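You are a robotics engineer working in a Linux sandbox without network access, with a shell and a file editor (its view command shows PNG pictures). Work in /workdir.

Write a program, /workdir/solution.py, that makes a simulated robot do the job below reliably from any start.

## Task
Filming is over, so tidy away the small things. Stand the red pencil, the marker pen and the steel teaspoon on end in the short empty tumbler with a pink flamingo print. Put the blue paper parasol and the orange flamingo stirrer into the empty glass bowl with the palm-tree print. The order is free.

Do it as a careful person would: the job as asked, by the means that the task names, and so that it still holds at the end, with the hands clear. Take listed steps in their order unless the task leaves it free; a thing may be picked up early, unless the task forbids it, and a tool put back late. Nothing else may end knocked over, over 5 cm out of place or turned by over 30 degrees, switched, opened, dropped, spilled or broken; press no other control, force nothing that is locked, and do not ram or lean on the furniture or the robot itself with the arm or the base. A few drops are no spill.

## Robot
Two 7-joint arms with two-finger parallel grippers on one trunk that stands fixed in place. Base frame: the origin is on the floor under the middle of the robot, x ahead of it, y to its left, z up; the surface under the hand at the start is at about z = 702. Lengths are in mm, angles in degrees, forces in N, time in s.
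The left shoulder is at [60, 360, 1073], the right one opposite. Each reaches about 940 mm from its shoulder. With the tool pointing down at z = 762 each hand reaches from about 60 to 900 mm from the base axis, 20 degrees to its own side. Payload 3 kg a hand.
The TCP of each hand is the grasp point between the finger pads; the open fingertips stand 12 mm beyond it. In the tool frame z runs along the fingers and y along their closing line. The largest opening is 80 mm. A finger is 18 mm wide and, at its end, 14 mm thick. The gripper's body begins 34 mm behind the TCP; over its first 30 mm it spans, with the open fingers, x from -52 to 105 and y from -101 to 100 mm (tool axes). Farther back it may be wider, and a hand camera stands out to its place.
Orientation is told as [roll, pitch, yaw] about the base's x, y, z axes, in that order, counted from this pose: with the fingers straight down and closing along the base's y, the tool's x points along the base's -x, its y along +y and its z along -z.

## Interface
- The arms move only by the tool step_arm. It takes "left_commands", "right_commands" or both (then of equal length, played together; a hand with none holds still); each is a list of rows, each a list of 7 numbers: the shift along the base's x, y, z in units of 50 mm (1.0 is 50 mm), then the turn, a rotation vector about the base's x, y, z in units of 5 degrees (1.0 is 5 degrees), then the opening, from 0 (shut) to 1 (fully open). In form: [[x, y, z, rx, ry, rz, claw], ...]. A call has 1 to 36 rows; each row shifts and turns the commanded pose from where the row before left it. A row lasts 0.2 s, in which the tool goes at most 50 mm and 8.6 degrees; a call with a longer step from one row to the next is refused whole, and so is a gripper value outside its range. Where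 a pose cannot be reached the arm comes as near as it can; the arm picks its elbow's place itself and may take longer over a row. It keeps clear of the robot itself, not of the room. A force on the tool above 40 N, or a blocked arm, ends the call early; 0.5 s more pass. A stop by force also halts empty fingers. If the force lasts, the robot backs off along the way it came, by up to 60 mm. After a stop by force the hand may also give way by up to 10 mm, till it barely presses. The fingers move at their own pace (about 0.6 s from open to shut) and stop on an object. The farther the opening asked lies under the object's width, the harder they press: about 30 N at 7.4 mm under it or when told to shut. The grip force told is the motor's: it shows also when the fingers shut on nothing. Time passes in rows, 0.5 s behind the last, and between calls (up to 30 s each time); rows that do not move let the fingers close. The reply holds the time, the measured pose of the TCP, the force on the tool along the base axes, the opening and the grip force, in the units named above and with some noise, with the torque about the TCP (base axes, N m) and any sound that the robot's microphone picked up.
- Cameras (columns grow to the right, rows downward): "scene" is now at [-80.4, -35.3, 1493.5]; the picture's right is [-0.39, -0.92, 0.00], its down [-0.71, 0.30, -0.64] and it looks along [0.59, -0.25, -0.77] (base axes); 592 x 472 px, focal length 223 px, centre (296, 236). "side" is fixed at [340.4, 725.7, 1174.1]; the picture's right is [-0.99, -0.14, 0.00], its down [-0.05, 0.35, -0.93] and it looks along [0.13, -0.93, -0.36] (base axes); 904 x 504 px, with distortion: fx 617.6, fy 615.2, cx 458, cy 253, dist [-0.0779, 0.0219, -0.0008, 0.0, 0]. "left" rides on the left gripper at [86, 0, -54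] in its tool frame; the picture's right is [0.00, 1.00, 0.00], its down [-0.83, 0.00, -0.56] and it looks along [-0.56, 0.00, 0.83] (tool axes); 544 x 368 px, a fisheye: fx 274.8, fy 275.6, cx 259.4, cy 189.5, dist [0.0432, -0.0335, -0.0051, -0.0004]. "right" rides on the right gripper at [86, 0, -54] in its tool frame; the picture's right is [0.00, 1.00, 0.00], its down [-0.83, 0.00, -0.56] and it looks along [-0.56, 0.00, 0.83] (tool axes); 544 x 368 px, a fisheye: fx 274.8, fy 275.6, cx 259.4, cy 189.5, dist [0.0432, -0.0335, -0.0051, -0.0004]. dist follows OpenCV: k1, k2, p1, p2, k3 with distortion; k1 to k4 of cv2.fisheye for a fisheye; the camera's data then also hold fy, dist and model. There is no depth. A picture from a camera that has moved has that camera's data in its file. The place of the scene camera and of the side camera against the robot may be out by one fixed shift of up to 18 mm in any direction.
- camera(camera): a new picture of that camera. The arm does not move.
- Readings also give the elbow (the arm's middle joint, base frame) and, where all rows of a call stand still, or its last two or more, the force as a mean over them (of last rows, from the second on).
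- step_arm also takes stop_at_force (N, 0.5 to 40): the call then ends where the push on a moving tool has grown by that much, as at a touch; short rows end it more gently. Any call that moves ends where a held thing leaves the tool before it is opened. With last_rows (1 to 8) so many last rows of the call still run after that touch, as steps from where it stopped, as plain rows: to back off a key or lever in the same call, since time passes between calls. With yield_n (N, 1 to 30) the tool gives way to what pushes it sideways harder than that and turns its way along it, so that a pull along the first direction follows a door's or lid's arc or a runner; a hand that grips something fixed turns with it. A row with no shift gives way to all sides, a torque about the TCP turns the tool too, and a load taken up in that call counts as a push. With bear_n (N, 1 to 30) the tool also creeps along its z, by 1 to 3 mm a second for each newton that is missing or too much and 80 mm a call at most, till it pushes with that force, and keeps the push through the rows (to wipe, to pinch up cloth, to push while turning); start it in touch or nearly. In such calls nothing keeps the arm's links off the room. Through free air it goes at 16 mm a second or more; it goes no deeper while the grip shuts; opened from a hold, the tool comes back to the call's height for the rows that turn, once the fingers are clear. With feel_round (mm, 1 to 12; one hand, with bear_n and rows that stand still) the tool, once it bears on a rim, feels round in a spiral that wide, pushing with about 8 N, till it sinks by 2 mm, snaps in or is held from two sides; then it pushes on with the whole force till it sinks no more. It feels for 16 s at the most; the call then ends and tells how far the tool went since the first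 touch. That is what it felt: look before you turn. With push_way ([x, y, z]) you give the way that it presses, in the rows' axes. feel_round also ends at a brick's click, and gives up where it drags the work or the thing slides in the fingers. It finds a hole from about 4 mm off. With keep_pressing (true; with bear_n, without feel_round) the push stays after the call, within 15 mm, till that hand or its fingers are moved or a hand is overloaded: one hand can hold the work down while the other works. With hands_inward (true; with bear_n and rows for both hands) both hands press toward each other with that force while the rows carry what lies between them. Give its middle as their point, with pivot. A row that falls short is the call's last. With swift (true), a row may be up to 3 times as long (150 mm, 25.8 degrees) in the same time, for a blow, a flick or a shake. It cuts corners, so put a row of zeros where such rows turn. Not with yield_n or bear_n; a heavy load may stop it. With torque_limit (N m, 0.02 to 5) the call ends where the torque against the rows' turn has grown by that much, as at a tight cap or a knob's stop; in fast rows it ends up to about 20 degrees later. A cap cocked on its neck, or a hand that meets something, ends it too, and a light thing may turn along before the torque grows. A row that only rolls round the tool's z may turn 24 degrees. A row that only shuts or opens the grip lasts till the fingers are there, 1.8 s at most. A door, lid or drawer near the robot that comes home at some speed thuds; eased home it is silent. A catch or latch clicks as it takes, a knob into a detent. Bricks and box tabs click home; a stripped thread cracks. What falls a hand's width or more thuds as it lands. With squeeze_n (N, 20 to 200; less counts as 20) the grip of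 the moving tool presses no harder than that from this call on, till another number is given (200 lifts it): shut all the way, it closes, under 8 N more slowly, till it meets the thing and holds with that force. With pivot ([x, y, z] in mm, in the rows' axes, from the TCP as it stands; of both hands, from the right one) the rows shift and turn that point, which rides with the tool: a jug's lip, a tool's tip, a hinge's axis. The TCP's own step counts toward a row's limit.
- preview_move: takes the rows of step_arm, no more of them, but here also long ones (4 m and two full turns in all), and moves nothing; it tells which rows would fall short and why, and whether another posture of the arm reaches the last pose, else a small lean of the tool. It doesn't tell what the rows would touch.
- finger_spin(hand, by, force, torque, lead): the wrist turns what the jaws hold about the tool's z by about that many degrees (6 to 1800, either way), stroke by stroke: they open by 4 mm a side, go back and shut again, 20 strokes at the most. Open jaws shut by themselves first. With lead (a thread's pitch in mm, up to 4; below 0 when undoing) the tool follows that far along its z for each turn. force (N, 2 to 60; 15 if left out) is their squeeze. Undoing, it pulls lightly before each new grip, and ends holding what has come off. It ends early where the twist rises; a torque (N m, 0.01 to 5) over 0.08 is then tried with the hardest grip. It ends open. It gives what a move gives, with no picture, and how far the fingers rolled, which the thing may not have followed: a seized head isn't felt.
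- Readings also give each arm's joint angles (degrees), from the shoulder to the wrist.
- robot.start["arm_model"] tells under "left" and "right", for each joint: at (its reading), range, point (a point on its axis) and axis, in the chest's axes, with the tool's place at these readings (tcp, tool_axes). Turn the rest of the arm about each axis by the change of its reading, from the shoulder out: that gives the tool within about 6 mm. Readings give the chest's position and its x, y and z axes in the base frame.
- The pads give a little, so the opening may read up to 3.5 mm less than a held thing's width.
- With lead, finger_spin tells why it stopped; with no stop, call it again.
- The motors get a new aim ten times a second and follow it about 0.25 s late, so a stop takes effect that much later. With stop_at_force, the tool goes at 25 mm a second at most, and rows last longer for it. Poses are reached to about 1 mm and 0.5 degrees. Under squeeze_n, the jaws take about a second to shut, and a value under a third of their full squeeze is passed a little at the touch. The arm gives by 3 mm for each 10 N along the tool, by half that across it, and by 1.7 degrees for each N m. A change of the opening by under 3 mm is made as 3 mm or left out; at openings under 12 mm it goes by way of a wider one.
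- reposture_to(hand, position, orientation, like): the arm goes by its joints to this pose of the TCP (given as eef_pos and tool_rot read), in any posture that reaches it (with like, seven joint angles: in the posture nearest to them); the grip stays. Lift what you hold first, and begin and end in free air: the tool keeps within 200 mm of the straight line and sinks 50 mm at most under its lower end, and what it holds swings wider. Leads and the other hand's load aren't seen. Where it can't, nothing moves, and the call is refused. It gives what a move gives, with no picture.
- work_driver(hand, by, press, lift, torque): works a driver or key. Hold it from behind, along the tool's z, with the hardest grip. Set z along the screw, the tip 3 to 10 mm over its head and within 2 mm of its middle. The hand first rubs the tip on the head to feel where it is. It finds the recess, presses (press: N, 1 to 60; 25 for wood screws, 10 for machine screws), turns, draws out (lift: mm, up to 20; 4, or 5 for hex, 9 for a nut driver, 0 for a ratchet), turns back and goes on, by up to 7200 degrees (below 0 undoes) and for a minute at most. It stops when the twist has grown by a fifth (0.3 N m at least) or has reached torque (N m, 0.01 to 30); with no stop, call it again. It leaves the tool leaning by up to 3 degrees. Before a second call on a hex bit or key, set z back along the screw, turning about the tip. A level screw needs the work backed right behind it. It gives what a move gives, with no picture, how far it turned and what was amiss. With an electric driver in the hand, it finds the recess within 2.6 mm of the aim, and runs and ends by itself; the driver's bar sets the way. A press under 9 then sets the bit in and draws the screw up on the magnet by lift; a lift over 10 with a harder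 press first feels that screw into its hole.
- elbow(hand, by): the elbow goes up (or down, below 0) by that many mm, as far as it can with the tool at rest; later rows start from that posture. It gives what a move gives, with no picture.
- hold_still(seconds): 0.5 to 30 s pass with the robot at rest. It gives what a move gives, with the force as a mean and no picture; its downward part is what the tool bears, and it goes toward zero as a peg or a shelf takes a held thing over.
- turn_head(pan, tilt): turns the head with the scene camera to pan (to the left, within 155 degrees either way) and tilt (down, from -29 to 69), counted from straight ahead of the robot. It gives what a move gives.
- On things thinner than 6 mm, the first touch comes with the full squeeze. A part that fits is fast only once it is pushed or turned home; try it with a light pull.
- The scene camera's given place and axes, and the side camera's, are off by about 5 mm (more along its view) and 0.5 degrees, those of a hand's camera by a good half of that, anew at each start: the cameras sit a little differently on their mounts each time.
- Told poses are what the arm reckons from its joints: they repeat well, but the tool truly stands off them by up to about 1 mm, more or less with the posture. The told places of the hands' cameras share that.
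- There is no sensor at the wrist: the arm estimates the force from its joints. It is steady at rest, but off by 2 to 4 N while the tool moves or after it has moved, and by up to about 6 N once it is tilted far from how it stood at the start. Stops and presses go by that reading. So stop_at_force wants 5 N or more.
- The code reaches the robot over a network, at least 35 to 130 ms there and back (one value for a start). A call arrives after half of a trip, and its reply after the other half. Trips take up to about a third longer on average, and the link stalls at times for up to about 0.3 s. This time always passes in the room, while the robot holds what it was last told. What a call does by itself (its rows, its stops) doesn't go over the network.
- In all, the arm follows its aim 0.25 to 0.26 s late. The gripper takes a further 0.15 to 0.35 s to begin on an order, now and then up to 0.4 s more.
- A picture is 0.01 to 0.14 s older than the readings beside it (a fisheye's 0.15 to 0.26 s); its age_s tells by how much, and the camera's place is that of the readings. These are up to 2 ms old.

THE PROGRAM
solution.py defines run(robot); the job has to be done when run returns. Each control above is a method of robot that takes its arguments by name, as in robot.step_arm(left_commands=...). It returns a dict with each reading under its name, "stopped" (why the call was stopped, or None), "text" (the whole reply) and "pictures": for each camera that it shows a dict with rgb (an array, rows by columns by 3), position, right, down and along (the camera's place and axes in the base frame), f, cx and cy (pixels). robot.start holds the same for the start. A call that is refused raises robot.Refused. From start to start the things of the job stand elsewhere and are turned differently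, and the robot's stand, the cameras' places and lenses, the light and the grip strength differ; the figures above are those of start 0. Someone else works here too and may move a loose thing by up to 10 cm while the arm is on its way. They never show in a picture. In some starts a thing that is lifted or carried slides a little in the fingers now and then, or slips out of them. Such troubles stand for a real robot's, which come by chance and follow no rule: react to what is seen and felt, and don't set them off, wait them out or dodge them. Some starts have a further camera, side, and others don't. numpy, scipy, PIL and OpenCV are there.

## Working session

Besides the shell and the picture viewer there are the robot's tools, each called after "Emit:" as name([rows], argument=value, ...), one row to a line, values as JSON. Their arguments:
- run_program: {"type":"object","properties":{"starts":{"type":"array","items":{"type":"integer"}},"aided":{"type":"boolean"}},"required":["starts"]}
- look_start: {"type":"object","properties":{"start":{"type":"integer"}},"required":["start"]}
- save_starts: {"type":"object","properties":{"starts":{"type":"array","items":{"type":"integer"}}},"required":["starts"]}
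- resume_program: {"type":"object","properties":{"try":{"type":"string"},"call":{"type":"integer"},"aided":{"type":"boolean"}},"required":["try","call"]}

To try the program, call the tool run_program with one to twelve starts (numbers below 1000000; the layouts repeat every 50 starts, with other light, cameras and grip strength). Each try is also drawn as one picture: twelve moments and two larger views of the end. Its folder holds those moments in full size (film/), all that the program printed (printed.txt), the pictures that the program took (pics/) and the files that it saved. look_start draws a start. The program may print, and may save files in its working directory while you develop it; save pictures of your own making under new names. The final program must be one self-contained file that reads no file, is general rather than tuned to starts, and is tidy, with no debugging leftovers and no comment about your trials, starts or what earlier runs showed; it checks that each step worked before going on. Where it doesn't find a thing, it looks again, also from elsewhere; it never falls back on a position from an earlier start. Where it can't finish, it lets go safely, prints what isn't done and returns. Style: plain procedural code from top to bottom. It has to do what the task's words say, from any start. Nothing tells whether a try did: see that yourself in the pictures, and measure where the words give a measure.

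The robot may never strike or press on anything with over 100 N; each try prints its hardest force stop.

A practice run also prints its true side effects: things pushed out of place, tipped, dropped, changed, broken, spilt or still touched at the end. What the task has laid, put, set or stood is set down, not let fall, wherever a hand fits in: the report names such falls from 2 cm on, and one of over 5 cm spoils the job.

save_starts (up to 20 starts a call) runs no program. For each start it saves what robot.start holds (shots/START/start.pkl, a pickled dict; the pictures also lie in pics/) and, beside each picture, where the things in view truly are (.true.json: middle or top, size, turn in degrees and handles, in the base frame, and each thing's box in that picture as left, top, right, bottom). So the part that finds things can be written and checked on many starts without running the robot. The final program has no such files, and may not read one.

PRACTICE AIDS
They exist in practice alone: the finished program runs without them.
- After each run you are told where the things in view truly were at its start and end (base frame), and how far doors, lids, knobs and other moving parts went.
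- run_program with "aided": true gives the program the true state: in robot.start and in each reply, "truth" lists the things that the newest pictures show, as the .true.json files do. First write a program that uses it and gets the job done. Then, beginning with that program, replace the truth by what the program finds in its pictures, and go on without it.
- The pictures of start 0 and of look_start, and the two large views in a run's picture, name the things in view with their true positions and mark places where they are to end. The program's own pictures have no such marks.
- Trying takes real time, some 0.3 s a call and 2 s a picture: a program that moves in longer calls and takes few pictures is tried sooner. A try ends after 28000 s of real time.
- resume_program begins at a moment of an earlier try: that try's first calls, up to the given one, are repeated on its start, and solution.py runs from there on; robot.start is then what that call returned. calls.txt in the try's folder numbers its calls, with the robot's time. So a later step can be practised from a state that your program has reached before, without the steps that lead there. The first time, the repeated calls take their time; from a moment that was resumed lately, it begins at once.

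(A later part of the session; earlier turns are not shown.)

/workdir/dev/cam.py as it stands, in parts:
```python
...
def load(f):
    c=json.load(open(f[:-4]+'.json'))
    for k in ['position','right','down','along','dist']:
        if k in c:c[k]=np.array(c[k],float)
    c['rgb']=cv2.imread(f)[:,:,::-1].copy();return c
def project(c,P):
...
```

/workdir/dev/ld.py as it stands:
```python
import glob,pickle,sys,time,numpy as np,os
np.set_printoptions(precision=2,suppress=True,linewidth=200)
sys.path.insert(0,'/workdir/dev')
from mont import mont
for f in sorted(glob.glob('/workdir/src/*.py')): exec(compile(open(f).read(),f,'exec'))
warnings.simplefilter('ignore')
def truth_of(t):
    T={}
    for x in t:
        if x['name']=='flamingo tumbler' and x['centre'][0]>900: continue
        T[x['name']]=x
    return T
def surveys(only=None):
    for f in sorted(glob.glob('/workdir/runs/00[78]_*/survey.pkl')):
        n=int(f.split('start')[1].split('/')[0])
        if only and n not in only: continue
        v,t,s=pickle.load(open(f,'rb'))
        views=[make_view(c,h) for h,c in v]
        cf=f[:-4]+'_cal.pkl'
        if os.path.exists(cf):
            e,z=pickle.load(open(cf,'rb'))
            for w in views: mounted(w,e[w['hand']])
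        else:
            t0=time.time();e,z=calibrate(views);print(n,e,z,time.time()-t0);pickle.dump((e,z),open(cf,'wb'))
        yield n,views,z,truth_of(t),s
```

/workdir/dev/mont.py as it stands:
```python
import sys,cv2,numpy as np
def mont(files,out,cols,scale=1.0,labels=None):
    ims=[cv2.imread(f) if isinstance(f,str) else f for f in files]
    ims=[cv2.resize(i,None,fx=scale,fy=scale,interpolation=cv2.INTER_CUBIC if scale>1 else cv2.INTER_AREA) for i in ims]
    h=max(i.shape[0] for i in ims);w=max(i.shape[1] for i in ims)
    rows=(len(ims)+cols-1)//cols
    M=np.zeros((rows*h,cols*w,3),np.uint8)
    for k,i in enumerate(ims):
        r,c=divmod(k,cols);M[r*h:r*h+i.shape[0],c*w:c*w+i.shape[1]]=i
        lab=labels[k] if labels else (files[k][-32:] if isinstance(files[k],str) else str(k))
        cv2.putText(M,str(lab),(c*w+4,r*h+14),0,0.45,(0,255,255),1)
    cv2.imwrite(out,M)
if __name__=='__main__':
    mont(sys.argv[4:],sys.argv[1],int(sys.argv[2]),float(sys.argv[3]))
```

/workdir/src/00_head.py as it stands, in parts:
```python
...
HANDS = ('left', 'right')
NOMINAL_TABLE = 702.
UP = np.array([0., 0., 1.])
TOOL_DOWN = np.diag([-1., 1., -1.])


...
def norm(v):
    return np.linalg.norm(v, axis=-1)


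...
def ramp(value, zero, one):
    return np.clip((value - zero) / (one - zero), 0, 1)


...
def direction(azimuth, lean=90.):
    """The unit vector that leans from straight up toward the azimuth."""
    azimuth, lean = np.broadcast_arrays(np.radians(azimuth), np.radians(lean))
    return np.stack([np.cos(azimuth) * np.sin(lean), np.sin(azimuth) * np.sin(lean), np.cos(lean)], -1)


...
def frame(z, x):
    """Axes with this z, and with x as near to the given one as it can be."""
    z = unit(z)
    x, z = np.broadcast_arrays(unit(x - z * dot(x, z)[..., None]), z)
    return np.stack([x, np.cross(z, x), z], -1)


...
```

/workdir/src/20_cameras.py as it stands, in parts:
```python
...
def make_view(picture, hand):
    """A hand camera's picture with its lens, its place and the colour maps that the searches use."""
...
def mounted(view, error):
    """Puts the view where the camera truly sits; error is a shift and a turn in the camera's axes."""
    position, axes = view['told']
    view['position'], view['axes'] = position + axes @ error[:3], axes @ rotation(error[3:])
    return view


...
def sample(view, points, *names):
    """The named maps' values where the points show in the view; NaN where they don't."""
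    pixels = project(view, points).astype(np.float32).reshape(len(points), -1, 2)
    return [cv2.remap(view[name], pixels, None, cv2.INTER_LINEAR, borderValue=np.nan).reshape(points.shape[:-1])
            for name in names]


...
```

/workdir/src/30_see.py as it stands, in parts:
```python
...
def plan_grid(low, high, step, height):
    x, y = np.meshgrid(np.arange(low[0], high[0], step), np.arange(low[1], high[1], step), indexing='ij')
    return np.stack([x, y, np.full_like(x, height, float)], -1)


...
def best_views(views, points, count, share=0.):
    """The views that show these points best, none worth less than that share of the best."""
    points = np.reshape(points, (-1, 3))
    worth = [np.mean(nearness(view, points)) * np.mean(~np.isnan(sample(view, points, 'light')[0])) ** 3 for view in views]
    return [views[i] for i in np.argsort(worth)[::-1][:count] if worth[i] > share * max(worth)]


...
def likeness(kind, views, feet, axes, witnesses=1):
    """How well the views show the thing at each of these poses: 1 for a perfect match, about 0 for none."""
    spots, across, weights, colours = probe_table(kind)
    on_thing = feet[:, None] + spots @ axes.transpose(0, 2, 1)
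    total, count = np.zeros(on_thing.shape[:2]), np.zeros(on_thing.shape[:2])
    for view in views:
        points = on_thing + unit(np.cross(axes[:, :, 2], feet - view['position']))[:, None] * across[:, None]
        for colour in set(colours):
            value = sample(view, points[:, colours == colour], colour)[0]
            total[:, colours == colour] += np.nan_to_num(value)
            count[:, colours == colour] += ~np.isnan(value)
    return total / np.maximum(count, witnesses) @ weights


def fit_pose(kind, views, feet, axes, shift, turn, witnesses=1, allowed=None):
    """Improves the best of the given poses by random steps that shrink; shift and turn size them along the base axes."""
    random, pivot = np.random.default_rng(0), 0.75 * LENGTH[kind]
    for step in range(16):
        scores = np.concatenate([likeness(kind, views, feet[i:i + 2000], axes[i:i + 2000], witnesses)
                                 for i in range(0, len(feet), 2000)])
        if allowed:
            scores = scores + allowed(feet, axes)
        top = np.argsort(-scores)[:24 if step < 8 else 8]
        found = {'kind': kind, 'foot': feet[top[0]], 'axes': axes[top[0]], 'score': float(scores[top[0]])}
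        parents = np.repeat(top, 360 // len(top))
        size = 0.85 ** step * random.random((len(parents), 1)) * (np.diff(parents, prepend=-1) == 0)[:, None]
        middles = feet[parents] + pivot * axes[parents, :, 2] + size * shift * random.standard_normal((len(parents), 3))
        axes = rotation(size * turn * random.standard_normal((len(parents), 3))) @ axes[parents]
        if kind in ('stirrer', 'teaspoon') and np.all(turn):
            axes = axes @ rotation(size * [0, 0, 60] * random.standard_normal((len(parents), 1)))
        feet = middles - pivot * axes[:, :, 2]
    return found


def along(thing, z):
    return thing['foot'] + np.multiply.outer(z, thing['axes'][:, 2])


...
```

```bash
cd /workdir && cat > src/32_vessels.py <<'E'
# ---------------------------------------------------------------- finding glass vessels
# A vessel is told by its rim, as x, y, z and radius.

def rim_lines(views, grid):
    """Thin lines in a level plane, as complex numbers: their size is the strength, their angle twice the normal's."""
    total, count = 0, 0
    for view in views:
        light = sample(view, grid, 'light')[0]
        xx, yy, xy = (cv2.Sobel(light, -1, dx, dy, ksize=3) for dx, dy in ((0, 2), (2, 0), (1, 1)))
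        line = (xx - yy + 2j * xy) * np.sign(xx + yy)
        total, count = total + np.nan_to_num(line / (np.abs(line) + 0.6)), count + ~np.isnan(light)
    return (total / np.maximum(count, min(3, len(views)))).astype(np.complex64)


def find_rims(views, low, high, heights, radii):
    """Level circles with their middles in this stretch of the table, as (score, rim), the best first."""
    margin = int(max(radii) / 2) + 3
    grid = plan_grid(np.subtract(low[:2], 2 * margin), np.add(high[:2], 2 * margin), 2., 0)
    size = [fft.next_fast_len(n) for n in grid.shape[:2]]
    offset = np.add.outer(np.fft.fftfreq(size[0], 0.5 / size[0]), 1j * np.fft.fftfreq(size[1], 0.5 / size[1]))
    masks = [ramp(np.abs(np.abs(offset) - radius), 2, 0) for radius in radii]
    rings = [fft.fft2((mask * np.exp(-2j * np.angle(offset)) / mask.sum()).astype(np.complex64)) for mask in masks]
    inner = np.s_[margin:grid.shape[0] - margin, margin:grid.shape[1] - margin]
    best = np.zeros(grid[inner].shape[:2])
    circles = np.zeros(best.shape + (2,))
    for height in heights:
        lines = fft.fft2(rim_lines(views, grid + height * UP), size)
        for radius, ring in zip(radii, rings):
            votes = fft.ifft2(lines * ring).real[inner]
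            circles[votes > best] = height, radius
            best = np.maximum(best, votes)
    rims = []
    for i, j in sorted(np.argwhere(best == ndimage.maximum_filter(best, 21)), key=lambda cell: -best[tuple(cell)]):
        patch = np.s_[max(i - 1, 0):i + 2, max(j - 1, 0):j + 2]
        weight = (best[patch] - 0.6 * best[i, j]).clip(1e-6)[..., None]
        rim = np.r_[(grid[inner][patch][..., :2] * weight).sum((0, 1)) / weight.sum(), circles[i, j]]
        if best[i, j] > 0.1 and not any(overlap(rim, other) for _, other in rims):
            rims.append((float(best[i, j]), rim))
    return rims


def overlap(rim, other):
    return norm(rim[:2] - other[:2]) < rim[3] + other[3] - 12


def wall_radius(rim, table, z):
    """A vessel's radius at a height: glasses have nearly upright walls, bowls have round ones."""
    share = ramp(z, table, rim[2])
    return rim[3] * (0.92 + 0.08 * share if rim[3] < 55 else 0.3 + 0.7 * (share * (2 - share)) ** 0.6)


def round_points(rim, radii, heights):
    ring = direction(np.arange(0, 360, 4.))
    return np.array([[*rim[:2], z] + radius * ring for radius, z in zip(radii, heights)])


def mean_seen(views, points, colour):
    return float(np.nan_to_num(np.nanmean([sample(view, points, colour)[0] for view in views])))


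def print_and_filling(views, rim, table, colour):
    """How much of a vessel's wall bears a print of this colour, and how much of its floor is covered."""
    views, heights = best_views(views, rim[:3], 4), np.linspace(table + 15, rim[2] - 8, 12)
    wall = round_points(rim, wall_radius(rim, table, heights), heights)
    floor = round_points(rim, rim[3] * np.array([0.15, 0.3, 0.45]), [table + 25] * 3)
    return mean_seen(views, wall, colour), mean_seen(views, floor, 'grey')


def find_leaves(views, table, rims):
    """Spots of foliage, as the places above the table that are green from every side."""
    spots = []
    for height in np.arange(table + 60, table + 260, 20):
        grid = plan_grid(*TABLE_SEARCH, 10., height)
        green = np.array([sample(view, grid, 'green')[0] for view in views])
        spots.append(grid[((green > 0.5).sum(0) >= 2) & ((green < 0.5).sum(0) == 0)])
    spots = np.concatenate(spots)
    for rim in rims:
        spots = spots[norm(spots[:, :2] - rim[:2]) > rim[3] + 25]
    cells, counts = np.unique(np.rint(spots / 40), axis=0, return_counts=True)
    return 40 * cells[counts >= 2]
E
cat >> src/30_see.py <<'E'


def find_leaning(kind, views, table, rim):
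    """Searches a vessel for a thing that stands in it."""
    random, count, floor = np.random.default_rng(0), 8000, table + FLOOR

    def scatter(radius, z):
        return [*rim[:2], z] + direction(random.uniform(0, 360, count)) * radius * random.random((count, 1)) ** 0.25

    def allowed(feet, axes):
        at_rim = feet + axes[:, :, 2] * ((rim[2] - feet[:, 2]) / axes[:, 2, 2].clip(0.05))[:, None]
        astray = ((norm(feet[:, :2] - rim[:2]) - wall_radius(rim, table, feet[:, 2])).clip(0)
                  + (norm(at_rim[:, :2] - rim[:2]) - rim[3]).clip(0)
                  + (floor - feet[:, 2]).clip(0) + (feet[:, 2] - floor - 0.3 * rim[3]).clip(0))
        return -0.02 * astray

    feet = scatter(wall_radius(rim, table, floor + 3) - 3, floor + 3)
    axes = frame(scatter(rim[3] - 4, rim[2]) - feet, random.standard_normal((count, 3)))
    return fit_pose(kind, best_views(views, rim[:3], 4), feet, axes, np.full(3, 5), np.full(3, 6), 2, allowed)


def find_parasol(views, table, low, high):
    """Searches the space over a stretch of the table for the blue canopy."""
    guesses = []
    for height in np.arange(table + 20, table + 220, 10):
        grid = plan_grid(low, high, 6., height)
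        blue = np.array([sample(view, grid, 'blue')[0] for view in views])
        votes = ndimage.uniform_filter(np.nansum(blue, 0) / np.maximum((~np.isnan(blue)).sum(0), 2), 7)
        guesses.append((votes.max(), grid.reshape(-1, 3)[votes.argmax()]))
    middle, random = max(guesses, key=lambda guess: guess[0])[1], np.random.default_rng(0)
    axes = frame(direction(random.uniform(0, 360, 1500), random.uniform(0, 85, 1500)), UP + 0.1)
    feet = middle + random.normal(0, 7, (1500, 3)) - 86 * axes[:, :, 2]
    return fit_pose('parasol', best_views(views, middle, 5), feet, axes, np.full(3, 4), np.full(3, 8), 2)
E
python3 - <<'E'
s=open('src/00_head.py').read()
s=s.replace("NOMINAL_TABLE = 702.\n","NOMINAL_TABLE = 702.\nTABLE_SEARCH = (150, -600), (1050, 480)\nFLOOR = 8.\n")
open('src/00_head.py','w').write(s)
s=open('src/30_see.py').read()
s=s.replace("random, pivot = np.random.default_rng(0), 0.75 * LENGTH[kind]","random, pivot = np.random.default_rng(0), 0.84 * LENGTH[kind]")
s=s.replace("    return total / np.maximum(count, witnesses) @ weights\n","    return total / np.maximum(count, witnesses) @ weights / np.maximum((count > 0) @ weights.clip(0), 0.7)\n")
open('src/30_see.py','w').write(s)
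E
cat > dev/t_v.py <<'E'
import sys;sys.path.insert(0,'dev')
from ld import *
for n,views,z,T,s in surveys():
    t0=time.time()
    R=find_rims(views,(250,-520),(980,330),z+np.arange(66,125,4),np.arange(28,120,2.))
    R=[(sc,r) for sc,r in R if sc>0.22]
    print(n,round(time.time()-t0),end=' ')
    for sc,c in R:
        nm=min(T,key=lambda k:norm(np.array(T[k]['centre'][:2])-c[:2]));t=T[nm]
        if norm(np.array(t['centre'][:2])-c[:2])>20 or c[3]<40 or abs(c[3]-83)<6: print('\n    ',c.round(),round(sc,2),nm[:12] if norm(np.array(t['centre'][:2])-c[:2])<20 else '-',np.array(print_and_filling(views,c,z,'pink' if c[3]<50 else 'green'))*100,end='')
    sh=T['tall flamingo glass']['centre'][1]-20;S=np.array([0,sh,0])
    p=find_parasol(views,z,*TABLE_SEARCH);print('\n  par %.2f'%p['score'],along(p,93.5)-S-[850.5,15.5,869.5],p['axes'][:,2],end='')
    c=along(p,40);g=find_rims(best_views(views,c,4),c-45,c+45,c[2]+np.arange(0,65,3),np.arange(26,42,2.))[0];print(' glass %.2f'%g[0],g[1]-[879,20+sh,862,31])
    st=find_leaning('stirrer',views,z,g[1]);print('  st %.2f'%st['score'],along(st,164.5)-S-[891,47,875],st['axes'][:,2],st['axes'][:,1],end='')
    st=find_leaning('straw',views,z,g[1]);print(' straw %.2f'%st['score'],along(st,230)-S-[924,16,937],'spotted paper straw' in T,len(find_leaves(views,z,[r for _,r in R])),round(time.time()-t0))
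E
python3 dev/t_v.py
```

```text
21 8 
     [596. -84. 788.  36.] 0.48 flamingo tum [ 2.42 16.45]
     [ 624. -274.  784.   82.] 0.44 medium palm- [ 4.26 16.12]
     [ 470. -348.  788.   36.] 0.38 palm-print t [ 0.01 68.36]
     [ 926. -356.  792.   34.] 0.3 - [ 1.83 84.06]
  par 0.75 [ 0.18  1.7  -0.89] [-0.44 -0.04  0.9 ] glass 0.22 [-1.66  0.35  0.55 -1.  ]
  st 0.27 [-0.69  1.34 -3.7 ] [-0.01  0.23  0.97] [-1.    0.06 -0.02] straw 0.87 [-0.99  0.87 -0.12] True 95 11
3 9 
     [ 526. -174.  784.   82.] 0.5 medium palm- [ 4.06 29.87]
     [ 472. -348.  788.   36.] 0.45 palm-print t [ 0.04 76.19]
     [698. 144. 788.  36.] 0.44 flamingo tum [ 4.35 26.49]
     [ 928. -358.  792.   36.] 0.37 - [ 1.98 84.87]
  par 0.77 [ 1.02  1.75 -0.26] [-0.44 -0.04  0.9 ] glass 0.21 [-0.76  0.37  1.28 -1.  ]
  st 0.35 [-0.15  0.7  -2.66] [-0.01  0.25  0.97] [-1.    0.07 -0.03] straw 0.90 [-0.82  1.43 -1.92] True 94 11
0 8 
     [ 654. -164.  788.   36.] 0.45 flamingo tum [ 3.62 31.32]
     [ 624. -324.  784.   82.] 0.42 medium palm- [ 4.78 19.67]
     [ 470. -406.  780.   36.] 0.27 palm-print t [ 0.01 72.32]
     [ 924. -406.  792.   34.] 0.27 - [ 1.63 98.6 ]
  par 0.75 [ 0.02  0.9  -0.37] [-0.43 -0.04  0.9 ] glass 0.20 [-2.18 -0.48  0.97 -1.  ]
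  st 0.34 [-1.4   0.33 -2.03] [-0.    0.26  0.97] [-1.   -0.01 -0.  ] straw 0.79 [-3.19  0.15 -1.41] True 102 10
14 8 
     [ 470. -400.  788.   34.] 0.45 palm-print t [ 0.  49.8]
     [ 590. -132.  784.   82.] 0.43 medium palm- [1.9  8.47]
     [552. 166. 788.  36.] 0.42 flamingo tum [ 3.14 12.43]
     [ 930. -412.  784.   36.] 0.41 - [ 1.64 95.61]
     [ 532. -518.  824.   38.] 0.27 - [ 0.   24.54]
  par 0.74 [ 1.02  1.84 -1.32] [-0.43 -0.04  0.9 ] glass 0.21 [ 0.51  0.23 -0.09 -1.  ]
  st 0.37 [-0.22  1.13 -2.38] [-0.    0.27  0.96] [-1.    0.01 -0.  ] straw 0.81 [1.23 0.16 3.54] True 62 10
15 8 
     [ 626. -240.  784.   82.] 0.46 medium palm- [ 4.13 17.13]
     [786. 110. 788.  34.] 0.46 flamingo tum [ 3.29 25.07]
     [ 928. -408.  788.   36.] 0.26 - [ 1.66 92.86]
     [ 472. -404.  780.   36.] 0.25 palm-print t [ 0.02 51.14]
  par 0.75 [ 0.67  2.01 -0.78] [-0.44 -0.03  0.9 ] glass 0.19 [ 2.73  0.03 -2.22 -1.  ]
  st 0.33 [-1.23  0.85 -1.34] [-0.04  0.27  0.96] [-0.99 -0.11 -0.01] straw 0.76 [-2.34  1.43  3.63] True 110 10
19 8 
     [ 624. -176.  784.   82.] 0.42 medium palm- [ 4.5  23.69]
     [620. 134. 788.  36.] 0.41 flamingo tum [ 5.39 23.42]
     [ 470. -250.  788.   36.] 0.38 palm-print t [ 0.   76.82]
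     [ 930. -262.  784.   36.] 0.37 - [ 1.71 96.43]
  par 0.75 [ 0.67  1.24 -1.8 ] [-0.43 -0.04  0.9 ] glass 0.15 [-3.4  -0.17 -0.45  1.  ]
  st 0.37 [-0.4   0.26 -3.24] [0.01 0.26 0.97] [-0.99  0.16 -0.03] straw 0.83 [ 1.45  0.89 -3.74] True 120 10
26 7 
     [ 624. -226.  780.   86.] 0.44 medium palm- [ 3.21 24.51]
     [ 926. -310.  788.   34.] 0.43 - [ 1.94 77.99]
     [ 470. -300.  788.   36.] 0.42 palm-print t [ 0.   64.95]
     [754. 238. 788.  34.] 0.37 flamingo tum [ 5.45 15.13]
  par 0.76 [ 0.4   2.08 -0.21] [-0.43 -0.    0.9 ] glass 0.20 [-1.9  -1.2   0.99  1.  ]
  st 0.39 [-0.47  0.71 -1.51] [0.02 0.26 0.96] [-1.   -0.02  0.03] straw 0.84 [ 1.39 -0.29 -1.2 ] True 116 9
28 8 
     [ 462. -128.  788.   34.] 0.52 flamingo tum [2.36 0.27]
     [ 624. -274.  784.   82.] 0.45 medium palm- [ 4.01 18.85]
     [ 928. -358.  788.   34.] 0.44 - [ 1.14 88.49]
     [ 470. -350.  784.   36.] 0.4 palm-print t [ 0.   55.73]
  par 0.65 [ 0.94  2.   -1.2 ] [-0.43 -0.06  0.9 ] glass 0.22 [ 0.63  1.43 -2.84 -1.  ]
  st 0.28 [-0.12  1.84 -4.15] [-0.02  0.23  0.97] [-1.    0.04 -0.03] straw 0.84 [-1.8   1.75 -6.37] True 116 10
7 8 
     [ 626. -174.  784.   82.] 0.37 medium palm- [ 3.41 23.15]
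     [668.  10. 788.  36.] 0.36 flamingo tum [6.81 1.77]
     [ 926. -258.  788.   34.] 0.35 - [ 1.48 96.77]
     [ 472. -248.  788.   36.] 0.34 palm-print t [ 0.   59.27]
  par 0.77 [-0.11  0.1  -0.52] [-0.44 -0.06  0.89] glass 0.17 [-0.04 -0.32  1.13 -3.  ]
  st 0.36 [-0.96 -0.79 -2.15] [-0.02  0.25  0.97] [-0.99  0.12 -0.05] straw 0.80 [ 0.32  0.33 -2.14] True 121 9
9 7 
     [ 472. -296.  792.   36.] 0.42 palm-print t [ 0.   61.48]
     [ 624. -224.  784.   82.] 0.37 medium palm- [ 4.17 10.61]
     [752. 246. 788.  36.] 0.36 flamingo tum [ 3.42 25.5 ]
     [ 928. -310.  788.   34.] 0.33 - [ 1.   85.22]
  par 0.68 [-0.2   0.    1.18] [-0.44 -0.05  0.9 ] glass 0.19 [-0.27 -2.72  2.69 -1.  ]
  st 0.25 [-2.71 -1.47  2.71] [-0.1   0.21  0.97] [ 0.53  0.84 -0.13] straw 0.81 [-1.07 -0.3   0.3 ] True 97 9
```

```bash
cd /workdir && python3 - <<'E'
import sys;sys.path.insert(0,'dev')
from ld import *
import cam
e=pickle.load(open('dev/cal1.pkl','rb'));ims=[]
for k in ('039',):
    v=mounted(make_view(cam.load('runs/005_start1/pics/%s_left.png'%k),'left'),e['left']);im=cv2.resize(v['rgb'][:,:,::-1],None,fx=2,fy=2)
    rim=np.array([625,-275,783,85.]);h=np.array([702,706,712,722,735,750,765,783.]);print(wall_radius(rim,702,h))
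    for u in project(v,round_points(rim,wall_radius(rim,702,h),h)).reshape(-1,2): cv2.circle(im,tuple((u*2+.5).astype(int)),1,(255,255,0),-1)
    cv2.imwrite('view/a.png',im)
s=pickle.load(open('shots/1/start.pkl','rb'));print(s['arm_model']['left']);print(s['arm_model']['right']['range'],s['arm_model']['right']['axis'])
E
grep -h -i "stop" runs/006_start1/printed.txt | head -8; head -c 600 runs/006_start1/calls.txt
```

```text
[25.5  40.11 50.24 61.5  71.4  78.86 83.22 85.  ]
{'at': [5.34, 5.06, 2.19, 120.0, -0.22, 55.0, 7.65], 'range': [[-164.0, 164.0], [-99.0, 99.0], [-164.0, 164.0], [6.0, 174.0], [-164.0, 164.0], [-33.0, 179.0], [-209.0, 119.0]], 'point': [[60.0, 360.0, 0.0], [60.0, 360.0, 0.0], [87.7, 357.4, 314.8], [169.2, 346.6, 307.5], [527.7, 298.8, 154.5], [527.7, 298.8, 154.5], [614.9, 287.0, 47.4]], 'axis': [[0.0, 0.0, -1.0], [0.093, 0.9957, 0.0], [-0.0878, 0.0082, -0.9961], [0.1309, 0.9914, -0.0034], [-0.8113, 0.1091, 0.5743], [0.1331, 0.9911, -0.0002], [0.0009, 0.0001, 1.0]], 'slides': [False, False, False, False, False, False, False], 'tcp': [614.8, 287.0, -52.6], 'tool_axes': [[-1.0, 0.0001, 0.0009], [0.0001, 1.0, -0.0001], [-0.0009, -0.0001, -1.0]]}
[[-164.0, 164.0], [-99.0, 99.0], [-164.0, 164.0], [6.0, 174.0], [-164.0, 164.0], [-33.0, 179.0], [-209.0, 119.0]] [[0.0, 0.0, 1.0], [-0.1427, 0.9898, 0.0], [0.1584, 0.0228, 0.9871], [-0.2221, 0.9749, 0.0131], [0.815, 0.193, -0.5463], [-0.2304, 0.9731, 0.0001], [0.0006, 0.0003, -1.0]]
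l [733.  104.8 716.9] e [-0.4  0.1  3.2] 0.3 stopped in row 6 (left hand): the force on the tool changed by as much [  12   58    6   92  -55   10 -120] g 36.3
l [ 618.  -131.9  900.5] e [ -5.7 -20.9  86.2] 0.5 stopped in row 12 (left hand): the force on the tool changed by as muc [ 70  50 -33 110  -1 -33  15] g 7.7
l [451.7  89.4 716.8] e [ 0.3 -0.2  3.1] 0.1 stopped in row 6 (left hand): the force on the tool changed by as much [ 48  36 -14 131  84  31  33] g 35.6
l [689.9 -73.8 896.8] e [12.4  0.2 52.4] 1.3 stopped in row 6 (left hand): the force on the tool passed its limit a [ -9  69  66  99  41 -30 -82] g 15.8
l [580.4 189.2 716.8] e [0.2 0.2 3.1] 0.3 stopped in row 6 (left hand): the force on the tool changed by as much [ 10  40   7 120  58  23  50] g 35.9
1 2.8 s step_arm
2 9.3 s step_arm
3 9.4 s camera
4 11.1 s step_arm
5 13.1 s step_arm
6 15.1 s step_arm
7 17.4 s step_arm
8 17.5 s camera
9 17.5 s camera
10 23.9 s step_arm
11 24.0 s camera
12 24.0 s camera
13 25.0 s step_arm
14 27.9 s step_arm
15 28.0 s camera
16 28.0 s camera
17 29.8 s step_arm
18 30.5 s step_arm
19 32.5 s step_arm
20 32.5 s camera
21 32.6 s camera
22 38.2 s step_arm
23 38.3 s camera
24 39.8 s step_arm
25 41.8 s step_arm
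26 43.7 s step_arm
27 46.1 s step_arm
28 46.1 s camera
29 46.2 s camera
30 52.6 s step_arm
31 52.7 s camera
32 52.8 s camera
33 54.5 s step_arm
34 62.2 s ste
```

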